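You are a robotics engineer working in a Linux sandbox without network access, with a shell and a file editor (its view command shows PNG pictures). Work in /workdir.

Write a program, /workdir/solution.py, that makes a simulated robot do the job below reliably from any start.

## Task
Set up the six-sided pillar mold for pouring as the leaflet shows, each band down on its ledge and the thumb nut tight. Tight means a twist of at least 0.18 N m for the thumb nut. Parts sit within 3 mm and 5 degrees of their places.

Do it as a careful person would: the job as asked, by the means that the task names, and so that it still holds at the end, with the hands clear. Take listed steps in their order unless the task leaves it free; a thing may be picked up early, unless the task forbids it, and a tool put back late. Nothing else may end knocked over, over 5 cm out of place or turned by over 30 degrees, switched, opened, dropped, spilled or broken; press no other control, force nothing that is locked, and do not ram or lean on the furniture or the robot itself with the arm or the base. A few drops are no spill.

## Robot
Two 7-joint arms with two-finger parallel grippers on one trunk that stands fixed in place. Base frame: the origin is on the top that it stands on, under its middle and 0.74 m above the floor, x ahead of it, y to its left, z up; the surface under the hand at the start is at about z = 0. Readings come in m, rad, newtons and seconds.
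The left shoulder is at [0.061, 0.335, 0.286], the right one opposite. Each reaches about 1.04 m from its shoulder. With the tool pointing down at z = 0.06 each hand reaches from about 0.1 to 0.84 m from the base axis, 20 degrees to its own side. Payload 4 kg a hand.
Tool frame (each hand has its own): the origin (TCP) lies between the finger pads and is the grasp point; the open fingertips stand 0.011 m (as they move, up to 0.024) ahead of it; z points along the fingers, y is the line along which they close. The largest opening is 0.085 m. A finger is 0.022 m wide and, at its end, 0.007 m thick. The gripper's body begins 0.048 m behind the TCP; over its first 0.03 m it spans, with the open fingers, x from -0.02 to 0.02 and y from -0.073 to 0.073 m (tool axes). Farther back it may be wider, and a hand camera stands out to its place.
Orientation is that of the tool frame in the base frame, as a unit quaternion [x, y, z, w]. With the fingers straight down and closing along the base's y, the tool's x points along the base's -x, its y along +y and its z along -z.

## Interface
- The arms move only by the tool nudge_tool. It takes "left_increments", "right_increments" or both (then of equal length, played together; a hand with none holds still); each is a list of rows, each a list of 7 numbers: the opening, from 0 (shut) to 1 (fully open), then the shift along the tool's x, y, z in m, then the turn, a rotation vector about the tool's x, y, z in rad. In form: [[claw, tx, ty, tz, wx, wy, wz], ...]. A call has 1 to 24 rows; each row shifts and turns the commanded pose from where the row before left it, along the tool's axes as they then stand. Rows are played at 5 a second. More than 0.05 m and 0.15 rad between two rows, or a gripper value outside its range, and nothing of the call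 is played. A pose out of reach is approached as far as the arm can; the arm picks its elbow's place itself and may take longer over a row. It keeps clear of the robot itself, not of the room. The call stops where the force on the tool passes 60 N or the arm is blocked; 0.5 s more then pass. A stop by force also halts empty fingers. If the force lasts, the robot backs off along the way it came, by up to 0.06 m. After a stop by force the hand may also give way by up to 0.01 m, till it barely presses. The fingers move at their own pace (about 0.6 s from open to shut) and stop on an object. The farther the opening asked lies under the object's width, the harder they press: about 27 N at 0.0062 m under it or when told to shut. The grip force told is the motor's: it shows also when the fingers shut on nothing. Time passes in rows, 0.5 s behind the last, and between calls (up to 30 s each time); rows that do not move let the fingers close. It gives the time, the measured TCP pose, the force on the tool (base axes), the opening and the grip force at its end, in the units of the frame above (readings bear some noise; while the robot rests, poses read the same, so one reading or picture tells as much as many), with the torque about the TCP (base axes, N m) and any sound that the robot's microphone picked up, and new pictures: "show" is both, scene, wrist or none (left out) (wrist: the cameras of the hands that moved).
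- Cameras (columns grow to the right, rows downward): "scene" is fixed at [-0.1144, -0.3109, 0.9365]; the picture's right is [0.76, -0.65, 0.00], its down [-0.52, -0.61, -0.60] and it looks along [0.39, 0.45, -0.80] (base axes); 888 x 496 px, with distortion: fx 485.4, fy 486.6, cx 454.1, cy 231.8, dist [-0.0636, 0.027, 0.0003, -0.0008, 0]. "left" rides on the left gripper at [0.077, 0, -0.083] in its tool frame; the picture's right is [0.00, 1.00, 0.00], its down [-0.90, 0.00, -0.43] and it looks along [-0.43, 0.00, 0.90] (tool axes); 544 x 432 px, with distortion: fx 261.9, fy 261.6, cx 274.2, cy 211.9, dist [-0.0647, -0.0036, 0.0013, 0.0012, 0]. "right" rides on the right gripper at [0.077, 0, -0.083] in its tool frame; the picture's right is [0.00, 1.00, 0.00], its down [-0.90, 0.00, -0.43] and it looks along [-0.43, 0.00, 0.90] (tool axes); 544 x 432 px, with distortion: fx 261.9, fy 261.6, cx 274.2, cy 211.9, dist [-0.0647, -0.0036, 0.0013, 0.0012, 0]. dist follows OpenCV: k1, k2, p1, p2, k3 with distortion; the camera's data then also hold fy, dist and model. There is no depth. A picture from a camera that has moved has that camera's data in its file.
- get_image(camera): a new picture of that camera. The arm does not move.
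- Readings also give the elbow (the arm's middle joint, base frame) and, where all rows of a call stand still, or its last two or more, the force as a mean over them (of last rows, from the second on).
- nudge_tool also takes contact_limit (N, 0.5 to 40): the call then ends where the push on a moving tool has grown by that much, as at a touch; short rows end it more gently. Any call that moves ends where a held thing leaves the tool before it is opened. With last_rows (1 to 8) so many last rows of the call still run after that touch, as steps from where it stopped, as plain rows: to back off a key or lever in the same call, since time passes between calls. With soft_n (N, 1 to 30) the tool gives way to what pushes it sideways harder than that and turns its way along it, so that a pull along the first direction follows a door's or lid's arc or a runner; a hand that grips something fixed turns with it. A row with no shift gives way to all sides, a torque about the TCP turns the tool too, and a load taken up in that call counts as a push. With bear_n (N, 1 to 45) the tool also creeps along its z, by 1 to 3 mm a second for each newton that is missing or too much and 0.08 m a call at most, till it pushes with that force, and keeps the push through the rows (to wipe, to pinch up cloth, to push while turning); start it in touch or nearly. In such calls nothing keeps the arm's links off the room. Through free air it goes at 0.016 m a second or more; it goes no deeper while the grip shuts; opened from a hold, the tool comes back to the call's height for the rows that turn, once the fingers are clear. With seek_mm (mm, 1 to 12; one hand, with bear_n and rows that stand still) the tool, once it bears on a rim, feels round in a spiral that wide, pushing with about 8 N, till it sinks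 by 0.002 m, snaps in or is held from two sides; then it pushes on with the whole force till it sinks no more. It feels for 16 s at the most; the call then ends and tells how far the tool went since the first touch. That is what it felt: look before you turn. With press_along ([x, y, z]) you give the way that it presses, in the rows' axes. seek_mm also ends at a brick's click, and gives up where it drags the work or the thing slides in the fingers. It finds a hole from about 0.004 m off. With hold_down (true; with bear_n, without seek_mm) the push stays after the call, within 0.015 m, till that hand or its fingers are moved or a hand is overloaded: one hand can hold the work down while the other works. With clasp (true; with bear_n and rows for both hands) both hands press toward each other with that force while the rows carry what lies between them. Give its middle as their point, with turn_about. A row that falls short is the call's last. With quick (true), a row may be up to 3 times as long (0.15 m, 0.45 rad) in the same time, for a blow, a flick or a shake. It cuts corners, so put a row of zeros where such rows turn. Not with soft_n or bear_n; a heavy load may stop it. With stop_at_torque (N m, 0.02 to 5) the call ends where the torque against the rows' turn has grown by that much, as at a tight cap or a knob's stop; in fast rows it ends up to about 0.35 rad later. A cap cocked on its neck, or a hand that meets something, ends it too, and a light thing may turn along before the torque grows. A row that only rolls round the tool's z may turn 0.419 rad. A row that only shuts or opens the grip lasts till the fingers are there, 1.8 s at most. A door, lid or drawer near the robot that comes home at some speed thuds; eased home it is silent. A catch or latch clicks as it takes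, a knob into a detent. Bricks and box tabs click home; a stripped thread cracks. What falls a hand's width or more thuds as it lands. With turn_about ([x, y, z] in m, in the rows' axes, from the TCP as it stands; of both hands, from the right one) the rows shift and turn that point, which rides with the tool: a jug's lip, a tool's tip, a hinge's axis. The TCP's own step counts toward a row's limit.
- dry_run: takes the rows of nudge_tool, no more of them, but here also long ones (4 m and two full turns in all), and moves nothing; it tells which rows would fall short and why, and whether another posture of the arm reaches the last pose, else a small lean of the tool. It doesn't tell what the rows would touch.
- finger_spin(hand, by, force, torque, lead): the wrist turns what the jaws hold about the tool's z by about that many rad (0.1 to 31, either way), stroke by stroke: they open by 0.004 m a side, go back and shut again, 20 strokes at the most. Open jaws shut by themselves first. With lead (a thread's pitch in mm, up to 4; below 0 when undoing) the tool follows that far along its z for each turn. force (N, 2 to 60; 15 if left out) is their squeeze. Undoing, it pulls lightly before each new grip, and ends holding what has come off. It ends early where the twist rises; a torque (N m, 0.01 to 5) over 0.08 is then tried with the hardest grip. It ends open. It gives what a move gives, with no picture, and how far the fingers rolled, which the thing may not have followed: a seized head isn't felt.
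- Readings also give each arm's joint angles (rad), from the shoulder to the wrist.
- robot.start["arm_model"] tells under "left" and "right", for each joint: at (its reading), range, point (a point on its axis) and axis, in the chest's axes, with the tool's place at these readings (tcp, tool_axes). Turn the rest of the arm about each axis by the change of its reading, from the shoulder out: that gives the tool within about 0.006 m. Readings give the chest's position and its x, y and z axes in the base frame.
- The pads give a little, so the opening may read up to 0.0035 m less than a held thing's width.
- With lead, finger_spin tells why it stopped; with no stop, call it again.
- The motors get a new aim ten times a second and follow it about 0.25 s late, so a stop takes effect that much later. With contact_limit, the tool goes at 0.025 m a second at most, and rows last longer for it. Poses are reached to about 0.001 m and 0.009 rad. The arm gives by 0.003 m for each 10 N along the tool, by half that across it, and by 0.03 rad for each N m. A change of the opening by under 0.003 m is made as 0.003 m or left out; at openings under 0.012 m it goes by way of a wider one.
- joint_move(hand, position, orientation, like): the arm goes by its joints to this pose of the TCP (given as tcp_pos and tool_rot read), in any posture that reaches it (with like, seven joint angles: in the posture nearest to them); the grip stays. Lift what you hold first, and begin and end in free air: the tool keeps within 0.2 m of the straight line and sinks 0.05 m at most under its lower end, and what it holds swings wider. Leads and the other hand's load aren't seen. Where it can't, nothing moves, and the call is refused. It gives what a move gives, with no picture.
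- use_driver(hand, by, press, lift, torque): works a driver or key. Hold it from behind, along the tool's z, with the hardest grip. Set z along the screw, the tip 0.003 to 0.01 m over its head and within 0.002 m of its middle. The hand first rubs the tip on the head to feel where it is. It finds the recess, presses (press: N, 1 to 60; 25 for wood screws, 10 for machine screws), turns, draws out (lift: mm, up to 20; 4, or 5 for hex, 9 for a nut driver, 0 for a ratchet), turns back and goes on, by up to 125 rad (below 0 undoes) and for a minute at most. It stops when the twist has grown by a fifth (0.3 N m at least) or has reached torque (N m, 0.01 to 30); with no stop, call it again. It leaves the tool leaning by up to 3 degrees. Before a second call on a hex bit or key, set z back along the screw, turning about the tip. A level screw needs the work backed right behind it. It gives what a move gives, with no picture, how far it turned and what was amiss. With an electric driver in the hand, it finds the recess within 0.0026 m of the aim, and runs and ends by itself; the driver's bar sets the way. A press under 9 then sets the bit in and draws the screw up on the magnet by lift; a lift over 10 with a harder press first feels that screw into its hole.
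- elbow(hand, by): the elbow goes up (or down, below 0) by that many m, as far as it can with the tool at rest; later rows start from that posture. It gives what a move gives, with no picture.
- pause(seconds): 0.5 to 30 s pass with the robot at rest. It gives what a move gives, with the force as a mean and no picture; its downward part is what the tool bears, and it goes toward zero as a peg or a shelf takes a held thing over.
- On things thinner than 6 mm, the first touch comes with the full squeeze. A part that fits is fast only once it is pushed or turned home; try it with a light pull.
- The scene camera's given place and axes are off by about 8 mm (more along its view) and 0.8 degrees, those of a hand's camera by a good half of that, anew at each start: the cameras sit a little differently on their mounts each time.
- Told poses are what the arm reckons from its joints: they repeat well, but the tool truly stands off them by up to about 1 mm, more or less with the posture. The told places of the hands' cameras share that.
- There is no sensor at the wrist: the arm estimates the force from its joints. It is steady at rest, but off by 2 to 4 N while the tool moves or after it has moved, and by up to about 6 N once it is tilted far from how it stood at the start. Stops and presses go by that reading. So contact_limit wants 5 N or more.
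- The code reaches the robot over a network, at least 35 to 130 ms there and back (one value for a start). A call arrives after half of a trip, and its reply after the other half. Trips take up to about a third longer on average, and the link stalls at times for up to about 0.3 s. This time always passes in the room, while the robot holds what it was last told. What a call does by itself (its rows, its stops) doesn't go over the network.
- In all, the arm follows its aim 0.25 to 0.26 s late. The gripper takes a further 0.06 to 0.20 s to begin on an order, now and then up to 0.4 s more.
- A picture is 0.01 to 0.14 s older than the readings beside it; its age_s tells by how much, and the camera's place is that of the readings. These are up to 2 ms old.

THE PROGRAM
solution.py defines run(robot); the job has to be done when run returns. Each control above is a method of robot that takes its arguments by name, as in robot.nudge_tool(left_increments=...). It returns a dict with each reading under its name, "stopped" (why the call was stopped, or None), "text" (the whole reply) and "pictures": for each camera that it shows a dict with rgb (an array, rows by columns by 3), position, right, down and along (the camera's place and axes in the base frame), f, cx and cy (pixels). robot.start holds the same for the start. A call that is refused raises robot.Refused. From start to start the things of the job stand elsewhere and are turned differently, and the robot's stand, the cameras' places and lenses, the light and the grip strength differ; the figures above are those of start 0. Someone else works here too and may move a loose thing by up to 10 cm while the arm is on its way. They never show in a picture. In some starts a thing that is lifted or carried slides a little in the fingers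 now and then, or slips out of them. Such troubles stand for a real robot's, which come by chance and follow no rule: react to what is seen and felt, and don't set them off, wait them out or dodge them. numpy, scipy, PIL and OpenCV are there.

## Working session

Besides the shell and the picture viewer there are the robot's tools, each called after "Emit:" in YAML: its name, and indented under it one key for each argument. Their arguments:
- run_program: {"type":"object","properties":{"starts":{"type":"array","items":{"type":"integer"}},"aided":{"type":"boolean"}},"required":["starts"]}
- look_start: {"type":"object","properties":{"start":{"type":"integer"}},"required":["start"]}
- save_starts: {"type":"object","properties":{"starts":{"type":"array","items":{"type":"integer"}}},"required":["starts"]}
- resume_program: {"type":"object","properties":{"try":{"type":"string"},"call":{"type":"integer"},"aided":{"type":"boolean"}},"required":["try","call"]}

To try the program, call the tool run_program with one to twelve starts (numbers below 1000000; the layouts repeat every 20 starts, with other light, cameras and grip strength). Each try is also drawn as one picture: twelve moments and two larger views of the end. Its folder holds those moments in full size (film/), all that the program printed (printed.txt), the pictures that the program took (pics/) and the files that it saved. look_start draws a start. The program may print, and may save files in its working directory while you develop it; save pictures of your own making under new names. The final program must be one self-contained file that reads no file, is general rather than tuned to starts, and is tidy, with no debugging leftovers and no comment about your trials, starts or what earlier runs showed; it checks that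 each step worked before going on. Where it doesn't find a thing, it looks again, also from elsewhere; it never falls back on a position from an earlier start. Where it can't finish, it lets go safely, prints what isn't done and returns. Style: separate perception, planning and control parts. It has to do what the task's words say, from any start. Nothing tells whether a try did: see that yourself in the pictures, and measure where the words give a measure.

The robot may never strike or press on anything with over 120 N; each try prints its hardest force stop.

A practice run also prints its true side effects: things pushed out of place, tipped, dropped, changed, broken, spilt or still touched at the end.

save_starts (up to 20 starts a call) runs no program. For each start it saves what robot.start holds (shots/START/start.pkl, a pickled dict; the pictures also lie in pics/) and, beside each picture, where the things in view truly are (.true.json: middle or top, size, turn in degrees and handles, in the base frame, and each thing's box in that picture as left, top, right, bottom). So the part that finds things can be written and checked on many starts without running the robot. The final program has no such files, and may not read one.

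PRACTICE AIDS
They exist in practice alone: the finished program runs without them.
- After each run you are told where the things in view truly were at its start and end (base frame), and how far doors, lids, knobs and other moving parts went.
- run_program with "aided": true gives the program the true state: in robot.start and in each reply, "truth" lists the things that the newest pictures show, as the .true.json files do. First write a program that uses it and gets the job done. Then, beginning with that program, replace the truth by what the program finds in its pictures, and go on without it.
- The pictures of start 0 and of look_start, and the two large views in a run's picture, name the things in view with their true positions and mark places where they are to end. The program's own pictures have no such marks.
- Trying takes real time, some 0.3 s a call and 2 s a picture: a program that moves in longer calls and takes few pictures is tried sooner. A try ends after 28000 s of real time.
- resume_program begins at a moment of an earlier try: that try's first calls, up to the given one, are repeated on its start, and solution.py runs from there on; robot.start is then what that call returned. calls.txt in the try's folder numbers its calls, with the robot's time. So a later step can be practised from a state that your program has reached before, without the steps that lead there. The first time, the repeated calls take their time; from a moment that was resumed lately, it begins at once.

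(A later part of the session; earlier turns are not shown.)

```bash
cd /workdir; cat src/40_planning.py
```

```text
# ======================================================================================
# Planning
# ======================================================================================

HEADROOM = 0.155    # whatever travels sideways stays this high, above all loose parts
MORE_HEIGHTS = (0.0, 0.05, 0.10, 0.16, 0.22)
STRADDLE = 0.0125   # an opening that passes the pin
ROOM = 0.004        # the least gap to keep from things


class Arm:
    """The reach of one arm, taken as a shoulder, a raised elbow and a wrist."""

    NEAREST, FARTHEST = 0.255, 0.720
    MOST_TWIST, MOST_BEND = 2.6, 1.9
    EASY_JOINTS = np.array([0.0, -0.25, 0.0, 1.9, 0.0, 1.5, 0.0])    # elbow up, fingers down

    def __init__(self, start, side):
        self.model = model = start["arm_model"][side]
        self.chest = placed(start["chest position"], start["chest axes"])
        points = np.array(model["point"])
        self.side = side
        self.outward = 1.0 if side == "left" else -1.0
        self.shoulder = apply(self.chest, points[1])
        self.upper, self.fore = norm(points[3] - points[1]), norm(points[5] - points[3])
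        self.hand = norm(model["tcp"] - points[5])
        self.pedestal = post(0.058, self.shoulder[2] + 0.06, 0.0, *self.shoulder[:2])
        self.rest = tool_pose((0.35, 0.51 * self.outward, 0.42), 0.5 * self.outward)

    def tool_at(self, joints):
        T = self.chest
        for point, axis, change in zip(self.model["point"], self.model["axis"], joints - self.model["at"]):
            T = T @ shift(*point) @ pose(rotvec=change * np.array(axis)) @ inverse(shift(*point))
        return T @ placed(self.model["tcp"], self.model["tool_axes"])

    def way_to_ease(self, joints):
        """Postures that bring the elbow up, and the tool poses that then swing the wrist through straight."""
        bent, over = (np.array([*self.EASY_JOINTS[:4], joints[4] / 2, bend, joints[6] / 2])
                      for bend in (np.copysign(0.7, joints[5]), 0.7))
        swing = [*np.linspace(bent, over, 16), *np.linspace(over, self.EASY_JOINTS, 24)[1:]]
        return np.linspace(joints, bent, 4)[1:], [self.tool_at(posture) for posture in swing]

    def wrist(self, T):
        return T[..., :3, 3] - self.hand * T[..., :3, 2]

    def elbow(self, T):
        span = self.wrist(T) - self.shoulder
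        length, ahead = norm(span)[..., None], unit(span)
        along = (self.upper ** 2 - self.fore ** 2 + length ** 2) / (2 * length)
        rise = np.sqrt(np.maximum(self.upper ** 2 - along ** 2, 0))
        return self.shoulder + along * ahead + rise * unit(UP - ahead * ahead[..., 2:])

    def bearing(self, T):
        span = self.wrist(T) - self.shoulder
        return np.arctan2(span[..., 1], span[..., 0])

    def strain(self, T, with_twist=True):
        """Near 0 for an easy pose, over 1 for one that is out of reach."""
        span, y, z = self.wrist(T) - self.shoulder, T[..., :3, 1], T[..., :3, 2]
        forearm, across = unit(self.wrist(T) - self.elbow(T)), unit(np.cross(span, UP))
        sideways, straightness = dot(across, z), dot(forearm, z)
        untwisted = across - (sideways / (1 + straightness))[..., None] * (forearm + z)
        twist = np.arctan2(dot(np.cross(untwisted, y), z), dot(untwisted, y))
        stretch = (2 * norm(span) - self.NEAREST - self.FARTHEST) / (self.FARTHEST - self.NEAREST)
        return np.max([np.abs(stretch), np.arccos(np.clip(straightness, -1, 1)) / self.MOST_BEND,
                       with_twist * (np.abs(twist) + 1.5 * np.abs(sideways)) / self.MOST_TWIST], axis=0)

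    def eased(self, T, elbow_ahead=False):
        """The pose moved level, to or from the shoulder, until it is well in reach."""
        span = self.wrist(T) - self.shoulder
        least = max((self.NEAREST + 0.01) ** 2 - span[2] ** 2,
                    elbow_ahead * (self.fore ** 2 - (span[2] - self.upper) ** 2), 0.01)
        most = max((self.FARTHEST - 0.015) ** 2 - span[2] ** 2, least)
        radius = norm(span[:2])
        return shift(*span[:2] * (np.clip(radius, least ** 0.5, most ** 0.5) / radius - 1)) @ T

    def balls(self, poses):
        """Balls along the forearm and the upper arm's far half, for each pose."""
        elbow, wrist = self.elbow(poses), self.wrist(poses)
        centres = [elbow + t * (wrist - elbow) for t in np.linspace(0, 1, 6)]
        centres += [elbow + t * (self.shoulder - elbow) for t in (0.17, 0.33, 0.5)]
        return np.stack(centres, 1), np.full(len(centres), 0.062)

    def blocks(self, T, elbow):
        """This arm as an obstacle to the other."""
        return [self.pedestal, rod(self.shoulder, elbow, 0.06), rod(elbow, self.wrist(T), 0.06),
                rod(self.wrist(T), T[:3, 3], 0.06), Block(T, 0.07, 0.035, 0.045, -0.2, 0.0)]


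def clearance(centres, radii, blocks):
    """The least gap between balls and blocks, for each pose."""
    gaps = [np.min(block.distance(centres) - radii, axis=-1) for block in blocks]
    return np.min(gaps, axis=0) if gaps else np.full(len(centres), np.inf)


def hand_clearance(arm, poses, opening, blocks, load=None):
    """The least gap of the arm, its hand and its load to the blocks, for each pose."""
    poses = np.reshape(poses, (-1, 4, 4))
    pads, rest = hand_balls(round(opening, 3))
    balls = np.concatenate([pads, rest])
    if load:
        points = apply(load.T, load.kind.solid.sample(0.015)[0])
        balls = np.concatenate([balls, np.pad(points, ((0, 0), (0, 1)))])
    return np.min([clearance(apply(poses, balls[:, :3]), balls[:, 3], blocks + [arm.pedestal]),
                   clearance(*arm.balls(poses), blocks),
                   np.min(apply(poses, rest[:, :3])[..., 2] - rest[:, 3], axis=-1)], axis=0)


def lowest_point(T, opening, load=None):
    balls = np.concatenate(hand_balls(round(opening, 3)))
    low = np.min(apply(T, balls[:, :3])[:, 2] - balls[:, 3])
    return min(low, apply(T @ load.T, load.kind.solid.triangles)[..., 2].min()) if load else low


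def plan_route(arm, start, twist, goal, opening, blocks, load=None):
    """Poses that lead up from the start, across and down to the goal, or None.

    The hand turns the way round that its wrist allows: twist is how far it is turned now.
    """
    ends = np.array([tool_angles(start), tool_angles(goal)])
    twist += wrap(ends[0, 0] - arm.bearing(start) - twist)
    swing = wrap(arm.bearing(goal) - arm.bearing(start))
    ends[1, 0] = ends[0, 0] + swing + wrap(ends[1, 0] - arm.bearing(goal)) - twist
    at_ends = hand_clearance(arm, [start, goal], opening, blocks, load).min()
    detours = [[]] + [[(x, y * arm.outward)] for x, y in ((0.33, 0.10), (0.27, 0.0), (0.45, 0.15), (0.36, 0.30))]
    best, best_gap = None, 0.0
    for lean, detour, elbow_ahead, more in itertools.product((1.0, 0.4), detours, (True, False), MORE_HEIGHTS):
        first, last = ends * (1, lean, lean)
        least = HEADROOM - min(lowest_point(tool_pose((0, 0, 0), *angles), opening, load) for angles in (first, last))
        heights = [max(T[2, 3], least + more) for T in (start, goal)]
        corners = np.array([(*start[:2, 3], heights[0]), *[(*xy, max(heights)) for xy in detour],
                            (*goal[:2, 3], heights[1])])
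        lengths = np.concatenate([[0], np.cumsum(norm(np.diff(corners, axis=0)) + 1e-6)])
        count = int(max(lengths[-1] / 0.035, np.abs(last - first).sum() / 0.13)) + 2
        across = [arm.eased(tool_pose([np.interp(t * lengths[-1], lengths, c) for c in corners.T],
                                      *(first + t * (last - first))), elbow_ahead)
                  for t in np.linspace(0, 1, count)]
        route = [T for A, B in zip([start] + across, across + [goal]) if max(gap(A, B)) > 1e-4 for T in line(A, B)]
        if not route:
            return [goal]
        if arm.strain(np.array(route), False).max() > max(1.0, arm.strain(start, False)) + 0.01:
            continue
        gaps = hand_clearance(arm, route, opening, blocks, load)
        room = np.minimum(*[at_ends + 0.3 * norm(np.array(route)[:, :3, 3] - T[:3, 3]) for T in (start, goal)])
        if np.all(gaps >= np.minimum(0.03, room - 0.002)):
            return route
        if gaps.min() > best_gap:
            best, best_gap = route, gaps.min()
    return best


def survey_poses(arm, round_number):
    """Poses high over the table from which the hand's camera sees its half of the work; others each round."""
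    places = [(0.36, 0.38, 90), (0.56, 0.34, 90), (0.56, 0.10, 60), (0.40, 0.14, 20), (0.21, 0.06, 0),
              (0.36, 0.20, -100), (0.55, 0.02, -110)]
    dx, dy, turned = ((0, 0, 0), (-0.04, 0.06, -25), (0.03, 0.03, 20), (-0.02, -0.04, 10))[round_number % 4]
    poses = [tool_pose((x + dx, (y + dy) * arm.outward, 0.35), (yaw + turned) * arm.outward * DEG)
             for x, y, yaw in places]
    return [T for T in map(arm.eased, poses) if hand_clearance(arm, T, OPEN, MAST)[0] > 0.02]


def raised(T, height):
    return shift(z=height) @ T


def drawn_out(T, opening, height):
    """The tool pose moved up, in the plane of its pads, until the whole hand is over a height."""
    way = UP - T[:3, 1] * T[2, 1]
    return shift(*way / way[2] * max(0.0, height - lowest_point(T, opening))) @ T


def tool_at_rest(load, spot):
    """The tool pose that sets a held part on the table, or as near to it as the fingertips allow."""
    T = spot @ inverse(load.T)
    return raised(T, max(0.0, 0.001 - lowest_point(T, load.hold.width)))


@dataclass(eq=False)
class Grasp:
    """A way to take a thing: which arm, how the thing will sit in the tool, how wide to open, what gap to keep."""

    arm: Arm
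    load: Thing
    opening: float
    room: float

    @property
    def thing(self):
        return self.load.origin

    @property
    def pick(self):
        return self.thing.T @ inverse(self.load.T)

    @property
    def near(self):
        """The pose from which the open fingers come down."""
        return drawn_out(self.pick, self.opening, self.thing.top + 0.015)

    @property
    def overlook(self):
        """A pose over all parts from which the camera sees the thing and what is round it."""
        yaw, tilt, _ = tool_angles(self.pick)
        T = tool_pose(self.pick[:3, 3], yaw, np.clip(tilt, -25 * DEG, 25 * DEG))
        return self.arm.eased(raised(T, max(HEADROOM, self.thing.top + 0.03) + 0.01 - lowest_point(T, OPEN)))


def awkwardness(T):
    """The cost of a tool pose that leans, or whose fingers close along a slant."""
    lean = lean_of(T @ FINGERS_DOWN)
    return 4 * lean + 2 * lean ** 2 + 4 * abs(T[2, 1])


class Planner:
    """Chooses grasps, seats, resting spots and viewpoints that the arms reach freely."""

    TILTS = np.array([0, 8, -8, 16, -16, 24, -24, 36, -36, 46, -46, -58]) * DEG
    ROUGH_TILTS = np.arange(-72, 73, 12) * DEG
    MOST_SLANT = 0.55       # of the line along which the fingers close
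    MOST_HOVER = 0.008      # of a part that is let go because the fingertips have reached the table
    TURNING = 20.0          # the cost of each quarter turn that a part still needs

    def __init__(self, arms, scene):
        self.arms, self.scene = arms, scene
        self.shunned = []   # tool poses that did not work out

    def obstacles(self, arm, things=None):
        other, = [each for each in self.arms if each is not arm]
        unseen = [] if self.scene.leaflet else [Block(np.eye(4), 2.0, 2.0, 0.0, 0.0, 0.29)]
        things = self.scene.things if things is None else things
        return (MAST + unseen + other.blocks(other.rest, other.elbow(other.rest))
                + [block for thing in things for block in thing.blocks])

    def misgiving(self, arm, poses):
        """The cost of going again where it did not work out."""
        return 3 * sum(any(np.all(np.less(gap(failed, T), (0.03, 0.1))) for T in poses)
                       for each, failed in self.shunned if each is arm)

    def effort(self, arm, poses):
        """The cost of standing at these poses; infinite if one is out of reach."""
        strain = arm.strain(np.array(poses)).max()
        return np.inf if strain > 1 else strain ** 6 + awkwardness(poses[0]) + self.misgiving(arm, poses)

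    def crowding(self, arm, poses, opening, blocks, least=ROOM):
        """The cost of passing close to things; infinite if it is too close."""
        room = hand_clearance(arm, poses, opening, blocks).min()
        return np.inf if room < least else 2 * max(0.0, 1 - room / 0.02) ** 2

    def seats(self, kind):
        """The poses, in the foot's frame, in which a part is at home."""
        halves = [part for part in self.scene.built if part.kind is HALF]
        if kind is HALF and halves:
            yaws = [SIXTH * round(yaw_of(halves[0].T) / SIXTH) + np.pi]
        else:
            yaws = np.arange(6) * SIXTH
        centre = self.scene.pin_tip[:2] if kind in (SEAL, CAP, NUT) else (0, 0)
        return [shift(*centre, kind.seat) @ turn(yaw) for yaw in yaws]

    def over_mold(self, kind):
        """The height of a part's underside at which it clears what is built."""
        return max(kind.entry, 0.142 if self.scene.built else 0.0) + 0.014

    def seat_for(self, arm, load):
        """(cost, seat) of the easiest way to put a held part in."""
        kind, scene, options = load.kind, self.scene, []
        for seat in self.seats(kind) if load.hold.true else []:
            poses = [scene.foot.T @ raised(seat, height - kind.seat) @ inverse(load.T)
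                     for height in np.linspace(kind.release, self.over_mold(kind), 4)]
            if lean_of(poses[0] @ FINGERS_DOWN) <= kind.most_tilt + 3 * DEG:
                options.append((self.effort(arm, poses), seat, poses))
        best, blocks = (np.inf, None), [block for part in scene.mold for block in part.blocks]
        for cost, seat, poses in sorted(options, key=cost_of):
            if cost < best[0] and hand_clearance(arm, poses, load.hold.width, blocks).min() > 0:
                others = [thing for thing in scene.screens + scene.loose if thing is not load.origin]
                cost += self.crowding(arm, poses, load.hold.let_go_opening, self.obstacles(arm, others))
                best = min(best, (cost, seat), key=cost_of)
        return best

    def grips(self, thing, rough):
        """(cost, hold, tool pose) for each way to lay the pads on a thing; if rough, also off-centre or less deep."""
        kind, tilts, offsets = thing.kind, self.TILTS, [(0.0, PAD_DEPTH)]
        holds = [replace(hold, true=False) for hold in kind.holds + kind.makeshifts] if rough else kind.holds
        if rough:
            tilts, offsets = self.ROUGH_TILTS, list(itertools.product((0.0, 0.007, -0.007), (PAD_DEPTH, 0.004)))
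        for hold, side, tilt, (aside, depth) in itertools.product(holds, (1, -1), tilts, offsets):
            x, y, z = side * thing.T[:3, :3] @ hold.closing
            if abs(z) > self.MOST_SLANT:
                continue
            T = tool_pose(apply(thing.T, hold.point), np.arctan2(x, -y), tilt, -np.arcsin(z))
            deep = T @ shift(aside, 0, depth - fingertip(hold.width))
            T = drawn_out(deep, hold.width, 0.0028)
            short = gap(T, deep)[0] + PAD_DEPTH - depth
            pads, links = hand_balls(round(hold.width + 0.012, 3))
            balls = np.concatenate([pads, links]) if rough else links
            if short < 0.0095 and clearance(apply(T, balls[None, :, :3]), balls[:, 3], thing.blocks) > 0.001:
                yield 100 * (short + abs(aside)), hold, T

    def grasps(self, thing, rough=False):
        """(cost, grasp) for each way in which an arm reaches a thing, cheapest first."""
        found, margins = [], ((0.008, 0.0),) if rough else ((0.024, 0.0), (0.012, 0.5))
        for (cost, hold, T), arm, (margin, haste) in itertools.product(self.grips(thing, rough), self.arms, margins):
            load = Thing(thing.kind, inverse(T) @ thing.T, hold, thing)
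            grasp = Grasp(arm, load, min(OPEN, hold.width + margin), 0.001 if rough else ROOM)
            found.append((cost + haste + self.effort(arm, [T, grasp.near]), grasp))
        return sorted((option for option in found if option[0] < np.inf), key=cost_of)

    def approach(self, grasp):
        """The cost of how closely the open hand passes other things on its way to a grasp."""
        others = [thing for thing in self.scene.things if thing is not grasp.thing]
        arm, blocks = grasp.arm, self.obstacles(grasp.arm, others)
        above = arm.eased(drawn_out(grasp.near, OPEN, HEADROOM))
        poses = line(above, grasp.near) + line(grasp.near, grasp.pick, 0.015)
        return (self.crowding(arm, poses, grasp.opening, blocks, grasp.room) + self.misgiving(arm, [grasp.overlook])
                + self.crowding(arm, [grasp.overlook, above, raised(above, 0.08)], OPEN, blocks))

    def cheapest(self, things, onward, at_least=lambda load: 0.0, rough=False):
        """The best grasp of one of these things, given what onward(arm, load) says the rest will cost; or None."""
        best = (np.inf, None)
        options = [(cost + at_least(grasp.load), cost, grasp)
                   for thing in things for cost, grasp in self.grasps(thing, rough)]
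        for bound, cost, grasp in sorted(options, key=cost_of):
            if bound >= best[0]:
                break
            crowding = self.approach(grasp)
            if bound + crowding < best[0]:
                best = min(best, (cost + crowding + onward(grasp.arm, grasp.load)[0], grasp), key=cost_of)
        return best[1]

    def setting_down(self, load):
        """The least that it costs to set a held part down."""
        return min((cost for cost, _ in self.stances(load)), default=np.inf) + 0.8

    def grasp_for(self, things):
        """The best grasp of one of these things: to put it in, to turn it, or to get it out of a tight place."""
        return (self.cheapest(things, self.seat_for) or self.cheapest(things, self.spot_for, self.setting_down)
                or self.cheapest(things, self.any_spot, self.setting_down))

    def rough_grasp_for(self, things):
        """A grasp that just gets one of these things out from against something, or None."""
        def onward(arm, load):
            return 0.0 if self.any_spot(arm, load)[1] is not None else np.inf, None

        return self.cheapest(things, onward, rough=True)

    def grasp_to_free(self, things, find_grasp):
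        """A grasp of a loose part without which a grasp of these things would be found, or None."""
        def distance(other):
            return min(norm(other.middle - thing.middle) for thing in things)

        gone = []
        for other in sorted((other for other in self.scene.loose if other not in things), key=distance)[:3]:
            gone.append(other)
            with self.scene.supposing(gone, []):
                freed = distance(other) < 0.3 and find_grasp(things)
            if freed:
                return self.cheapest([other], self.any_spot, self.setting_down)
        return None

    def next_grasp(self, things):
        """The grasp that brings one of these things nearer to its seat, or None."""
        return (self.grasp_for(things) or self.grasp_to_free(things, self.grasp_for)
                or self.rough_grasp_for(things) or self.grasp_to_free(things, self.rough_grasp_for))

    def grasp_to_push(self, band):
        """The easiest grasp of a band at its seat, or None."""
        return self.cheapest([band], lambda arm, load: (0.0 if load.hold.true else np.inf, None))

    def grasp_to_turn(self, nut):
        """The easiest upright grasp of the nut on the mold, or None."""
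        others = self.scene.screens + self.scene.loose
        upright = [grasp for _, grasp in self.grasps(Thing(NUT, shift(*nut.T[:3, 3])))
                   if lean_of(grasp.pick @ FINGERS_DOWN) < DEG]
        return next((grasp for grasp in upright
                     if self.crowding(grasp.arm, [grasp.pick], OPEN, self.obstacles(grasp.arm, others)) < np.inf), None)

    def spots(self, load):
        """Free places on the table before the robot, the roomiest first."""
        grid = np.array(list(itertools.product(np.arange(0.2, 0.63, 0.03), np.arange(-0.36, 0.37, 0.03), [0.005])))
        blocks = self.obstacles(self.arms[0], [thing for thing in self.scene.things if thing is not load.origin])
        room = clearance(grid[:, None], 0.0, blocks)
        merit = np.minimum(room, 0.11) - 0.15 * norm(grid[:, :2] - (0.36, 0.0))
        spots = []
        for i in np.argsort(-merit):
            if room[i] > 0.06 and all(norm(grid[i, :2] - spot) > 0.05 for spot in spots):
                spots.append(grid[i, :2])
        return spots

    def stances(self, load):
        """(cost, rest) for the ways in which the hand can leave a held part on the table, cheapest first."""
        links, found = hand_balls(round(load.hold.width, 3))[1], []
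        for rest in load.kind.rests:
            options = []
            for T in (rest @ twin for twin in load.kind.twins):
                tool = tool_at_rest(load, T)
                hover = gap(tool @ load.T, T)[0]
                if (abs(tool[2, 1]) < self.MOST_SLANT and tool[2, 2] < 0.1 and hover < self.MOST_HOVER
                        and np.min(apply(tool, links[:, :3])[:, 2] - links[:, 3]) > 0.006):
                    options.append((awkwardness(tool) + 300 * hover + self.TURNING * quarter_turns(T), T))
            found += [min(options, key=cost_of)] if options else []
        return sorted(found, key=cost_of)

    def leads_on(self, thing):
        """Whether a part that was set down could next be put in, or be turned nearer to upright."""
        def onward(grasp):
            if quarter_turns(thing.T):
                return any(quarter_turns(T) < quarter_turns(thing.T) for _, T in self.stances(grasp.load))
            return self.seat_for(grasp.arm, grasp.load)[1] is not None

        return any(onward(grasp) and self.approach(grasp) < np.inf for _, grasp in self.grasps(thing))

    def placings(self, arm, load, stance):
        """(cost, pose) for the easiest ways to set a held part down so, at one free place after another."""
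        blocks = self.obstacles(arm, [thing for thing in self.scene.things if thing is not load.origin])
        for spot in self.spots(load):
            options = []
            for yaw in np.arange(12) * SIXTH / 2:
                T = shift(*spot) @ turn(yaw) @ stance
                poses = [raised(tool_at_rest(load, T), height) for height in (0.0, 0.05, 0.1)]
                options.append((self.effort(arm, poses[:2]), T, poses))
            for cost, T, poses in sorted(options, key=cost_of)[:4]:
                if cost < np.inf and hand_clearance(arm, poses[0], load.hold.width, blocks, load)[0] > 0.004:
                    cost += self.crowding(arm, poses, load.hold.let_go_opening, blocks)
                    if cost < np.inf:
                        yield cost, T

    def spot_for(self, arm, load):
        """(cost, pose) of a rest on the table from which a held part can be taken anew and brought on."""
        for _, stance in self.stances(load):
            for cost, T in itertools.islice(self.placings(arm, load, stance), 5):
                thing = Thing(load.kind, T)
                with self.scene.supposing([load.origin], [thing]):
                    if self.leads_on(thing):
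                        return cost + self.TURNING * quarter_turns(T), T
        return np.inf, None

    def any_spot(self, arm, load):
        """(cost, pose) of some rest on the table for a held part."""
        return next(((cost + self.TURNING * quarter_turns(T), T) for _, stance in self.stances(load)
                     for cost, T in self.placings(arm, load, stance)), (np.inf, None))

    def views(self, arm, point, height, count, yaw_now):
        """Up to count poses from which a hand's camera sees a point from different sides."""
        bearing, blocks, options = arm.bearing(tool_pose(point, 0.0)), self.obstacles(arm), []
        for twist in np.linspace(-2.2, 2.2, 11):
            for level, tilt in itertools.product(np.arange(height, max(height, 0.19) + 0.02, 0.04), (0.2, 0.0, -0.25)):
                T = tool_pose(point, bearing + twist, tilt) @ shift(z=-(level - point[2]) / np.cos(tilt))
                if gap(T, arm.eased(T))[0] < 0.05:
                    T = arm.eased(T)
                if arm.strain(T) < 1 and hand_clearance(arm, T, OPEN, blocks)[0] > 0.025:
                    options.append((twist, T))
                    break
        chosen, now = [], wrap(yaw_now - bearing)
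        while options and len(chosen) < count:
            apart = [min([abs(twist - other) for other, _ in chosen] + [0.7 * count]) for twist, _ in options]
            chosen.append(options.pop(np.argmax(np.array(apart) - [0.1 * abs(twist - now) for twist, _ in options])))
            now = chosen[-1][0]
        return [T for _, T in chosen]

    def push_on_seal(self, tilts, heights):
        """(arm, turn of the tool) for fingertips that straddle the pin and follow it down between two heights."""
        others, options = self.scene.screens + self.scene.loose + [self.scene.foot], []
        pin = self.scene.mold[1].blocks
        for arm, tilt, yaw in itertools.product(self.arms, tilts, np.arange(24) * SIXTH / 4):
            R = tool_pose((0, 0, 0), yaw, tilt)
            poses = [self.fingers_on_pin(R, height) for height in np.linspace(min(heights), 0.175, 6)]
            options.append((self.effort(arm, poses), arm, R, poses))
        best = (np.inf, None, None)
        for cost, arm, R, poses in sorted(options, key=cost_of):
            if cost < best[0] and hand_clearance(arm, poses, STRADDLE, pin).min() > 0.002:
                cost += self.crowding(arm, poses, STRADDLE, self.obstacles(arm, others))
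                best = min(best, (cost, arm, R), key=cost_of)
        return best[1:]

    def fingers_on_pin(self, R, height):
        """The tool pose, turned as R, whose fingertips' lowest part is on the pin's axis at a height."""
        corner = (PAD_HALF_WIDTH * np.clip(-10 * R[2, 0], -1, 1), 0.0, fingertip(STRADDLE))
        axis = apply(self.scene.foot.T, (*self.scene.pin_tip[:2], height))
        return shift(*axis - apply(R, corner)) @ R
```

```bash
cd /workdir; cat src/20_models.py; cat dev/tail.py
```

```text
# ======================================================================================
# Models of the parts and of the robot
# ======================================================================================


OPEN = 0.085
SIDE = np.array([0.0, 1.0, 0.0])
FAINT = 0.25    # a share of an outline that is more than bare table ever shows,
CLEAR = 0.45    # and one that is more than the edges of the mold can feign


@dataclass(eq=False)
class Hold:
    """Where the pads take a part, in its frame. Only a true hold is exact enough for putting it in."""

    point: np.ndarray
    closing: np.ndarray
    width: float
    true: bool = True
    squeeze: float = OPEN   # how far under the width the fingers are sent

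    @property
    def grip_opening(self):
        return max(0.0, self.width - self.squeeze)

    @property
    def least_opening(self):
        """The fingers are empty if they read less."""
        return max(0.4 * self.width, self.width - 0.009, self.grip_opening + 0.0007)

    @property
    def let_go_opening(self):
        return min(OPEN, 1.2 * self.width + 0.01)


@dataclass(eq=False)
class Kind:
    """A kind of thing. Its frame lies under its axis; a corner of its hexagon points along x."""

    name: str
    solid: Solid
    blocks: list
    tints: list                 # colours beside the table's: log of red/green, blue/green, brightness
    clarity: float              # the share of its outline that has to show in a picture
    period: float = SIXTH       # the turn about z that leaves it looking the same
    downs: tuple = (SIDE, UP)   # what may face the table once it has fallen
    leanings: tuple = ()        # degrees by which it may topple until something props it up
    reversible: bool = False    # whether it is the same either way up
    mistakes: tuple = ()        # turns about z that leave much of its outline where it was
    holds: list = field(default_factory=list)
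    makeshifts: list = field(default_factory=list)  # further holds, to get it out of a tight place
    most_tilt: float = 25 * DEG     # of the hand that puts it in
    seat: float = 0.0           # height of its underside in the finished mold,
    entry: float = 0.0          # where it first meets the mold,
    release: float = 0.0        # and where the hand lets go of it
    push: float = 12.0          # the force at which lowering it ends
    slack: float = 0.005        # how far over the release height that may be
    tolerance: float = 0.0025   # how far over its seat the cameras may then see it

    @cached_property
    def rests(self):
        """The ways in which it stays on a table, upright first."""
        return [np.eye(4)] + [self.solid.lying(down) for down in self.downs]

    @property
    def props(self):
        """Some of the ways in which it leans on other things."""
        return [self.solid.tipped(down, angle * DEG) for down in self.downs if not down[2] for angle in self.leanings]

    @property
    def twins(self):
        """The turns that leave it looking the same."""
        return [turn(yaw) for yaw in np.arange(0, 6.2, self.period or SIXTH / 2)]


def level(angle):
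    return np.array([np.cos(angle), np.sin(angle), 0.0])


def across_flats(height, width, count=3):
    return [Hold(height * UP, level(SIXTH / 2 + np.pi / count * k), width) for k in range(count)]


def across_corners(height, width, count=3):
    return [Hold(height * UP, level(SIXTH * k), width / np.cos(SIXTH / 2), true=False) for k in range(count)]


def across_ends(radius, width, count=6, **options):
    """Holds on the top and the underside of a part that lies on its side."""
    return [Hold(radius * level(angle) + width / 2 * UP, UP, width, **options)
            for angle in SIXTH / 2 + np.arange(count) * 2 * np.pi / count]


def on_wall(side, height=0.101, width=0.003):
    """The hold on a half's middle wall (side 0) or near the free edge of a side wall."""
    normal = level(np.pi / 2 + side * SIXTH)
    point = (0.0209 + width / 2) * normal + 0.004 * side * np.cross(UP, normal) + height * UP
    return Hold(point, normal, width, true=not side)


def across_seam(height, width):
    """The hold on both edges of a half."""
    return Hold(np.array([0.0, 0.003, height]), level(0.0), width, true=False)


def band(outer):
    inner = outer - 3.2
    return loft([(inner, 14.5), (inner + 0.8, 16), (outer, 16), (outer, 0), (inner + 0.8, 0), (inner, 1.5)])


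METAL = [(-0.07, 0.15, 0.15), (0.0, -0.03, -0.30)]     # as it mirrors the ceiling, and the table
LEAFLET_SLOPE = pose((0, -0.0965, 0.0), (np.arctan2(0.265, 0.193), 0, 0))

LEAFLET = Kind(
    "leaflet", slab((-0.21, 0, -0.001), (0.21, 0.327, 0.001)).moved(LEAFLET_SLOPE),
    [Block(LEAFLET_SLOPE @ shift(0, 0.164), 0.213, 0.166, 0.0, -0.06, 0.004),
     Block(shift(0, 0.03), 0.21, 0.07, 0.0, 0.0, 0.05),
     Block(shift(0, 0.63), 2.0, 0.5, 0.0, 0.0, 0.14),
     Block(shift(0, 0.75), 2.0, 0.5, 0.0, 0.0, 0.36)],
    tints=[(-0.06, 0.15, 0.28)], clarity=0.15, period=2 * np.pi)
FOOT = Kind(
    "foot", loft([(0, 14), (24.4, 14), (24.4, 26), (26.3, 30), (31.2, 30), (31.2, 13), (62, 13), (62, 0), (0, 0)]),
    [post(0.072, 0.014), post(0.036, 0.030)],
    tints=[(-0.20, 0.23, -0.30)], clarity=0.30)
PIN = Kind(
    "wick pin",
    loft([(0, 3), (23.7, 3), (23.7, 0), (0, 0)]) + loft([(0, 128), (1.5, 128), (2.5, 126), (2.5, 3), (0, 3)], 24),
    [post(0.0274, 0.003), post(0.003, 0.128)],
    tints=METAL, clarity=0.30, downs=(SIDE,), leanings=(40, 55, 70, 85, 112),
    holds=across_flats(0.090, 0.005, 6)
    + [replace(hold, true=False) for height in (0.050, 0.110) for hold in across_flats(height, 0.005, 6)],
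    makeshifts=across_flats(0.025, 0.005, 6) + across_ends(0.0165, 0.003, 12),
    seat=0.014, entry=0.030, release=0.014)
SEAL = Kind(
    "seal",
    loft([(0, 24), (20.7, 24), (20.7, 3), (23.8, 3), (23.8, 0), (0, 0)])
    + loft([(0, 24), (2.8, 24), (2.8, 0), (0, 0)], 24),
    [post(0.0274, 0.003), post(0.0238, 0.024)],
    tints=[(0.62, -0.06, -0.52)], clarity=0.38,
    holds=[replace(hold, squeeze=hold.width - 0.036)
           for hold in across_flats(0.014, 0.0412) + across_corners(0.0145, 0.0412)],
    makeshifts=across_ends(0.010, 0.024, squeeze=0.005),
    seat=0.017, entry=0.142, release=0.133, push=25.0)
HALF = Kind(
    "mold half",
    loft([(21.1, 110), (22.9, 110), (24.1, 106.7), (24.1, 76), (26.3, 76), (26.3, 22), (29, 22), (29, 14), (24.1, 14),
          (24.1, 0), (21.1, 0)], 6, 3),
    [Block(turn(k * SIXTH) @ shift(0, 0.0224 + grow), 0.0138, 0.0015 + grow, 0.0, 0.0, top)
     for k in (-1, 0, 1) for grow, top in ((0.0, 0.110), (0.0023, 0.022))],
    tints=METAL, clarity=FAINT, period=2 * np.pi, mistakes=(SIXTH, -SIXTH),
    downs=(SIDE, -SIDE, level(SIXTH / 2), level(np.pi - SIXTH / 2), UP), leanings=(25, 50, 72),
    holds=[on_wall(0), on_wall(1), on_wall(-1), across_seam(0.095, 0.0552), across_seam(0.062, 0.0598)],
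    makeshifts=[on_wall(side, *at) for side in (0, 1, -1) for at in ((0.006, 0.003), (0.036, 0.0052), (0.062, 0.0052))],
    most_tilt=4 * DEG, seat=0.020, entry=0.041, release=0.020, slack=0.0045, tolerance=0.0045)
WIDE_BAND = Kind(
    "wide band", band(29.85), [post(0.034, 0.016)],
    tints=[(-0.36, 0.55, -0.62)], clarity=0.42, downs=(SIDE,), reversible=True,
    holds=across_flats(0.0095, 0.059) + across_corners(0.008, 0.059), makeshifts=across_ends(0.024, 0.016),
    seat=0.042, entry=0.130, release=0.080)
NARROW_BAND = Kind(
    "narrow band", band(27.9), [post(0.032, 0.016)],
    tints=[(0.46, -0.62, -0.51)], clarity=0.42, downs=(SIDE,), reversible=True,
    holds=across_flats(0.0095, 0.0552) + across_corners(0.008, 0.0552), makeshifts=across_ends(0.022, 0.016),
    seat=0.096, entry=0.130, release=0.096)
CAP = Kind(
    "centering cap",
    loft([(19.1, 15), (28.3, 15), (28.3, 0), (25.8, 0), (24.5, 10.3), (19.1, 10.3)])
    + loft([(2.9, 15), (8.6, 15), (8.6, 6), (2.9, 6)], 24),
    [post(0.0324, 0.015)],
    tints=[(-0.05, 0.14, -0.74)], clarity=0.30,
    holds=across_flats(0.009, 0.056) + across_corners(0.0075, 0.056), makeshifts=across_ends(0.022, 0.015),
    seat=0.1195, entry=0.142, release=0.1195)
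NUT = Kind(
    "thumb nut", loft([(0, 20), (13, 20), (14, 19), (14, 8.6), (7, 8.6), (7, 0), (2.6, 0), (2.6, 12), (0, 12)], 24),
    [post(0.014, 0.020)],
    tints=[(0.12, -0.52, -0.05), (0.19, -0.75, -0.35)], clarity=0.40, period=0.0, downs=(SIDE, SIDE - UP, UP),
    holds=across_flats(0.0135, 0.028, 6), makeshifts=across_ends(0.0, 0.020, 1),
    most_tilt=4 * DEG, seat=0.135, entry=0.142, release=0.140, slack=0.0015)

ORDER = [PIN, SEAL, HALF, HALF, WIDE_BAND, NARROW_BAND, CAP, NUT]


@dataclass(eq=False)
class Thing:
    kind: Kind
    T: np.ndarray
    hold: Hold = None       # if it is held; T is then in the frame of the tool,
    origin: object = None   # and this is the same part where it lay before

    @property
    def held(self):
        return self.hold is not None

    @property
    def clarity(self):
        """The share of its outline that has to show."""
        return self.kind.clarity if lean_of(self.T) < DEG else FAINT

    @property
    def middle(self):
        return apply(self.T, self.kind.solid.middle)

    @property
    def top(self):
        return apply(self.T, self.kind.solid.triangles)[..., 2].max()

    @property
    def blocks(self):
        return [block.moved(self.T) for block in self.kind.blocks]


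PAD_HALF_WIDTH = 0.011
PAD_DEPTH = 0.008       # a hold's point lies this far behind the fingertips
CAMERA_MOUNT = pose((0.077, 0, -0.083), (0, -np.arctan2(0.43, 0.9028), 0)) @ turn(np.pi / 2)
MAST = [post(0.050, 0.10), Block(shift(-0.03), 0.102, 0.027, 0.0, 0.085, 0.13),
        Block(shift(-0.08), 0.08, 0.0, 0.022, 0.1, 1.0)]


def fingertip(opening):
    """How far the fingertips stand ahead of the TCP; they swing forward as they close."""
    return np.sqrt(0.0571 ** 2 - (opening / 2 - 0.0049) ** 2) - 0.032


def hand_solid(opening):
    """What of the hand may hide things from its own camera, in the tool frame."""
    y, tip = opening / 2, fingertip(opening)
    link = np.arctan2(y + 0.0077 - 0.0132, tip - 0.0445 + 0.0775)
    finger = (slab((-0.012, y - 0.0005, tip - 0.040), (0.012, y + 0.009, tip + 0.001))
              + slab((-0.014, y + 0.004, tip - 0.040), (0.014, y + 0.016, tip - 0.010))
              + slab((-0.015, y + 0.004, tip - 0.060), (0.015, y + 0.034, tip - 0.036))
              + slab((-0.021, -0.009, 0), (0.021, 0.009, 0.066)).moved(pose((0, 0.0132, -0.0775), (-link, 0, 0)))
              + slab((-0.015, y + 0.02, -0.10), (0.015, 0.074, tip - 0.058)))
    return (finger + finger.moved(turn(np.pi)) + slab((-0.023, -0.04, -0.10), (0.023, 0.04, -0.048))).plain()


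@lru_cache(64)
def hand_balls(opening):
    """Balls (x, y, z, radius) that fill the pads, and those that fill the rest of the hand."""
    y, tip = opening / 2, fingertip(opening)
    pad = [(x, y + 0.004, tip - back, 0.004) for x in (-0.0075, 0, 0.0075) for back in (0.0035, 0.010, 0.018)]
    links = [(x, y + 0.007, tip - back, 0.007) for x in (-0.006, 0.006) for back in (0.020, 0.032)]
    elbow = np.array([y + 0.023, tip - 0.050])
    for t in (0, 0.33, 0.67, 1):
        links.append((0, *((1 - t) * elbow + t * np.array([0.058, -0.080])), 0.013))
        knuckle = (1 - t) * np.array([y + 0.0077, tip - 0.0445]) + t * np.array([0.0132, -0.0775])
        links += [(x, *knuckle, 0.007) for x in (-0.013, 0.013)]
    body = [(x, y, -0.057, 0.009) for x in (-0.011, 0, 0.011) for y in (-0.012, 0, 0.012)]
    body += [(0, 0, -0.092, 0.037), (0, 0, -0.12, 0.042), (0.082, 0, -0.095, 0.030), (0.052, 0, -0.11, 0.022)]
    body += [(-0.058, y, -0.17, 0.024) for y in (-0.026, 0, 0.026)]
    body += [(0, 0, -back, 0.049) for back in (0.16, 0.2, 0.24, 0.28)]
    mirror = np.array([1, -1, 1, 1])
    return np.concatenate([pad, pad * mirror]), np.concatenate([links, links * mirror, body])




# ---- development hooks ----
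import pickle, traceback
_LOG = []; _TRUTH = {}; _N = [0]
_NAMES = {'mold foot': FOOT, 'wick pin': PIN, 'mold seal': SEAL, 'mold half': HALF, 'wide band': WIDE_BAND, 'narrow band': NARROW_BAND, 'centering cap': CAP, 'thumb nut': NUT}
_call = Hand.call
def _c(self, control, **a):
    r = _call(self, control, **a); _N[0] += 1
    for ln in r['text'].split('\n'):
        if 'sound' in ln.lower() or 'heard' in ln.lower(): _say('   #%d SOUND' % _N[0], ln[:120])
    if r.get('pictures') and self.side in r['pictures']:
        d = dict(r['pictures'][self.side]); d.update(loaded=bool(self.load), hand=self.side, tcp=self.pose, opening=self.opening, truth=r.get('truth'), call=_N[0], tag=' '.join(f.name for f in traceback.extract_stack()[-6:-2]))
        _snap(); _LOG.append(d)
    if r['stopped'] and 'as much as was asked' not in str(r['stopped']) or _VERB: _say('   #%d' % _N[0], control, 'stopped:', r['stopped'], self.reading('force'))
    return r
Hand.call = _c
_VERB = False
def _snap():
    if _LOG and 'scene' not in _LOG[-1] and _JOB:
        j = _JOB[0]
        _LOG[-1]['scene'] = [(t.kind.name, t.T, t.held) for t in j.scene.things + [h.load for h in j.hands.values() if h.load]] + _EXTRA
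        _LOG[-1]['mounts'] = {k: m.T for k, m in j.scene.mounts.items()}
        _LOG[-1]['mount'] = j.scene.mounts[_LOG[-1]['hand']].T
_JOB = []; _EXTRA = []; _OUT = []
def _say(*a):
    _OUT.append(' '.join(str(x) for x in a))
_print = print
def print(*a):
    _say('> #%d' % _N[0], *a)
    if str(a[0])[0].isupper(): _print('#%d' % _N[0], ' '.join(map(str, a))[:150])
def _wrap(cls, name, after=None):
    f = getattr(cls, name)
    def g(self, *a, **k):
        r = f(self, *a, **k)
        if after: after(self, r, *a)
        return r
    setattr(cls, name, g)
def _load(sc, r, picture, load):
    _snap()
    d = load.T @ inverse(getattr(load, '_first', load.T)); load._first = getattr(load, '_first', load.T)
    _say('   #%d load %s %s agr %.2f open %.4f drift %s %s' % (_N[0], load.kind.name, r, agreement(sight([picture], load)), _JOB[0].hand.opening, np.round((load.T[:3, 3] - load._first[:3, 3]) / MM, 1), np.round(rotvec_of(d) / DEG, 1)))
_wrap(Scene, 'track_load', _load)
_wrap(Scene, 'track', lambda sc, r, pictures, thing, *a: _say('   #%d track %s %s %s %.1f agr %.2f' % (_N[0], thing.kind.name, r, np.round(thing.T[:2, 3] / MM, 1), yaw_of(thing.T) / DEG, agreement(sight(pictures, thing, sc.others(thing))))))
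_wrap(Hand, 'feel', lambda h, r, goal, f: _say('   #%d feel left %s F %s' % (_N[0], np.round((h.pose[:3, 3] - goal[:3, 3]) / MM, 1), h.reading('force'))))
_RNG = [None]; _DONE = set()
_travel = Hand.travel
def _t(self, poses):
    names = [f.name for f in traceback.extract_stack()]
    if self.load and 'put_in' in names and names[-2] == 'go':
        step = len(_JOB[0].scene.built)
        if step not in _DONE:
            _DONE.add(step)
            if _RNG[0].random() < _DROPS.get(step, 0):
                i = int(_RNG[0].integers(1, len(poses)))
                _travel(self, poses[:i])
                self.asked = min(OPEN, self.load.hold.width + 0.012)
                self.follow(poses[i:i + 2])
                self.grip(self.load.hold.grip_opening)
                print('Test drop', self.load.kind.name, i, len(poses), np.round(apply(self.pose, self.load.middle), 3))
                raise Setback('test drop')
    return _travel(self, poses)
Hand.travel = _t
_next = Job.next_move
def _b(self, kind):
    if len(self.scene.built) > _UNTIL: raise KeyError('end of test')
    return _next(self, kind)
Job.next_move = _b
def _restore(job, st):
    K = {k.name: k for k in ORDER}; sc = job.scene; sc.calibrated = True
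    for side, T in st['mounts'].items(): sc.mounts[side].T = np.array(T)
    for n, T in st['things']:
        T = np.array(T)
        if n == 'leaflet': sc.leaflet = Thing(LEAFLET, T)
        elif n == 'foot': sc.foot = Thing(FOOT, T)
        elif norm((T[:3, 3] - sc.foot.T[:3, 3])[:2]) < 0.005 and T[2, 2] > 0.999: sc.built.append(Thing(K[n], inverse(sc.foot.T) @ T))
        else: sc.loose.append(Thing(K[n], T))
    job.hand = [h for h in job.hands.values() if h.side == st['hand']][0]
    job.get_ready = lambda: None
    if st['what'] == 'placed': job.placed = job.planner.seats(ORDER[len(sc.built)])[0]
    if st['what'] == 'lost': job.lost_at = job.hand.pose[:3, 3]
def _found(sc, r, pictures, kind, *a):
    _snap()
    _say('   #%d found' % _N[0], kind.name, len(pictures), getattr(sc, 'dbg', ''), [(np.round(t.middle, 3), round(lean_of(t.T) / DEG)) for t in r])
_wrap(Scene, 'find_fallen', _found)
_wrap(Planner, 'next_grasp', lambda p, g, things: _say('   #%d grasp' % _N[0], g and (g.arm.side, g.thing.kind.name, g.load.hold.point, g.load.hold.true, g.room, np.round(tool_angles(g.pick) / DEG), np.round(g.pick[:3, 3], 3))))
_wrap(Job, 'set_down', lambda j, r, spot: _say('   #%d set down' % _N[0], np.round(r.middle, 3), round(lean_of(r.T) / DEG), np.round(tool_angles(j.hand.pose) / DEG)))
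_wrap(Hand, 'grip', lambda h, r, o: _say('   #%d grip %.4f -> %.4f F %s' % (_N[0], o, h.opening, h.reading('finger_force'))))
def run(robot):
    _RNG[0] = np.random.default_rng(int(sum(p['rgb'].sum() for p in robot.start['pictures'].values())) + _SEED)
    np.set_printoptions(precision=3, suppress=True, linewidth=200)
    job = Job(robot); _JOB.append(job)
    if _STATE: _restore(job, _STATE)
    try: job.run()
    except Exception:
        _print(traceback.format_exc()[-700:])
    _snap()
    import resource; _say('peak MB', resource.getrusage(resource.RUSAGE_SELF).ru_maxrss // 1024, 'cpu', resource.getrusage(resource.RUSAGE_SELF).ru_utime)
    pickle.dump(_LOG, open('shots.pkl', 'wb')); open('log.txt', 'w').write('\n'.join(_OUT) + '\n')
_wrap(Hand, 'try_twist', lambda h, r, a: _say('   #%d twist %.2f' % (_N[0], r)))
def _onmold(sc, part, pictures, kind, seat):
    if part:
        e = inverse(sc.foot.T @ seat) @ part.T
        _say('> #%d' % _N[0], kind.name + ':', np.round(e[:3, 3] / MM, 1), 'mm', np.round(rotvec_of(e) / DEG, 1))
_wrap(Scene, 'find_on_mold', _onmold)
_wrap(Hand, 'bear_down', lambda h, r, *a: _say('   #%d bear' % _N[0], a, 'z %.4f' % h.pose[2, 3], h.reading('force')))
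_aim = Job.aim; _AIMS = Counter(); _WHEN = {}
def _a(self):
    _aim(self)
    step = len(self.scene.built); _AIMS[step] += 1
    if step not in _WHEN: _WHEN[step] = int(_RNG[0].integers(1, 3)) if _RNG[0].random() < globals().get('_LATE', {}).get(step, 0) else 0
    if _AIMS[step] == _WHEN[step]:
        h = self.hand
        h.grip(min(OPEN, h.load.hold.width + 0.012)); h.grip(h.load.hold.grip_opening)
        print('Test drop late', h.load.kind.name, _WHEN[step], np.round(apply(h.pose, h.load.middle), 3))
Job.aim = _a
_wrap(Scene, 'find_fallen_in', lambda sc, r, pictures, kind: _say('   #%d found in mold' % _N[0], kind.name, r and (np.round(r.middle, 3), round(lean_of(r.T) / DEG))))
```

```bash
cd /workdir; ls runs | tail -20; cat runs/051_start237/printed.txt | cut -c1-200 | head -120
```

```text
048_start323
048_start324
049_start318
050_start226
050_start227
050_start228
050_start229
050_start230
050_start231
050_start232
050_start233
051_start234
051_start235
051_start236
051_start237
051_start238
051_start239
051_start240
051_start241
052_start237
#81 Test drop late wick pin 2 [0.36  0.012 0.101]
#176 Setback: the right hand was stopped: stopped in row 3 (right hand): the held thing left the tool; the commanded pose is now the measured one.
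#178 Setback: the mold half is not in the hand.
#223 Test drop late mold half 1 [0.349 0.027 0.21 ]
#226 Setback: the mold half is not in the hand.
#305 Setback: the left hand was stopped: stopped in row 4 (left hand): the held thing left the tool; the commanded pose is now the measured one.
#307 Setback: the mold half is not in the hand.
#408 Setback: the left hand did not get to its place.
#422 Setback: the left hand did not get to its place.
#434 Setback: the left hand was stopped: stopped in row 2 (left hand): the force on the tool passed its limit at 66 N (the readings are from after the stop
#446 Setback: the left hand was stopped: stopped in row 2 (left hand): the force on the tool passed its limit at 70 N (the readings are from after the stop
#453 Setback: the left hand did not get to its place.
#459 Setback: the left hand did not get to its place.
#465 Setback: the left hand did not get to its place.
#471 Setback: the left hand did not get to its place.
#479 Setback: the left hand did not get to its place.
#487 Setback: the left hand did not get to its place.
#494 Setback: the left hand did not get to its place.
#504 Setback: the left hand did not get to its place.
#511 Setback: the left hand did not get to its place.
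#523 Setback: the left hand did not get to its place.
#524 Giving up: the mold half could not be built in.
#552 Not done: mold half, mold half, wide band, narrow band, centering cap, thumb nut
```

```bash
cd /workdir; sed -n '/#220/,/#450/p' runs/051_start237/log.txt | cut -c1-220 | head -220; ls runs/052_start237
```

```text
calls.txt
film
film.png
pics
printed.txt
solution.py
```

```bash
cd /workdir; cat dev/show.py; cat dev/moldlib.py; cat dev/t44.py
```

```text
exec(open('/workdir/dev/load.py').read())
S=pickle.load(open(glob.glob(f'/workdir/runs/{sys.argv[1]}*/shots.pkl')[0],'rb'))
K={k.name:k for k in NAMES.values()}
ims=[]
for c in map(int,sys.argv[2:]):
    s=min(S,key=lambda s:abs(s['call']-c))
    p=Picture(s,s['tcp'],Mount(s['mount']),s['opening'])
    th=[Thing(K[n],T,K[n].holds[0] if h else None) for n,T,h in s['scene']]
    im,_=draw(p,th,2); cv2.putText(im,'%d %s'%(s['call'],s['tag'][-28:]),(5,20),0,0.7,(0,0,255),2)
    ims.append(im if len(sys.argv)<5 else cv2.resize(im,None,fx=0.6,fy=0.6,interpolation=cv2.INTER_AREA))
sheet(ims,min(len(ims),2 if len(ims)<5 else 3),'/workdir/dev/o.png')
exec(open('/workdir/dev/load.py').read())
K={k.name:k for k in NAMES.values()}
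def rebuild(s):
    sc=Scene(); sc.calibrated=True
    for n,T,h in s['scene']:
        if h: continue
        elif n=='leaflet': sc.leaflet=Thing(LEAFLET,T)
        elif n=='foot': sc.foot=Thing(FOOT,T)
        elif norm((T[:3,3]-sc.foot.T[:3,3])[:2])<0.005 and T[2,2]>0.999: sc.built.append(Thing(K[n],inverse(sc.foot.T)@T))
        else: sc.loose.append(Thing(K[n],T))
    return sc
def case(c):
    return rebuild(c['shots'][-1]),[Picture(s,s['tcp'],Mount(s['mount']),s['opening']) for s in c['shots']]
def extra(run,lo,hi):
    S=[s for s in pickle.load(open(glob.glob(f'/workdir/runs/{run}*/shots.pkl')[0],'rb')) if lo<=s['call']<=hi]
    return dict(run=run,call=hi,shots=S)
def seat_of(sc,kind,yaw=0):
    c=sc.pin_tip[:2] if kind in (SEAL,CAP,NUT) else (0,0)
    return shift(*c,kind.seat)@turn(yaw)
exec(open('/workdir/dev/moldlib.py').read())
for run,lo,hi,first,kind in (('050_start231',277,279,1,WIDE_BAND),('050_start232',242,244,0,HALF)):
    c=extra(run,lo,hi); sc,P=case(c)
    sc=rebuild(c['shots'][0]); print([b.kind.name for b in sc.built], sc.check_halves(P))
    t=sc.find_fallen_in(P,kind); e=inverse(sc.foot.T)@t.T; print(e[:3,3],lean_of(e)/DEG,yaw_of(e)/DEG)
```

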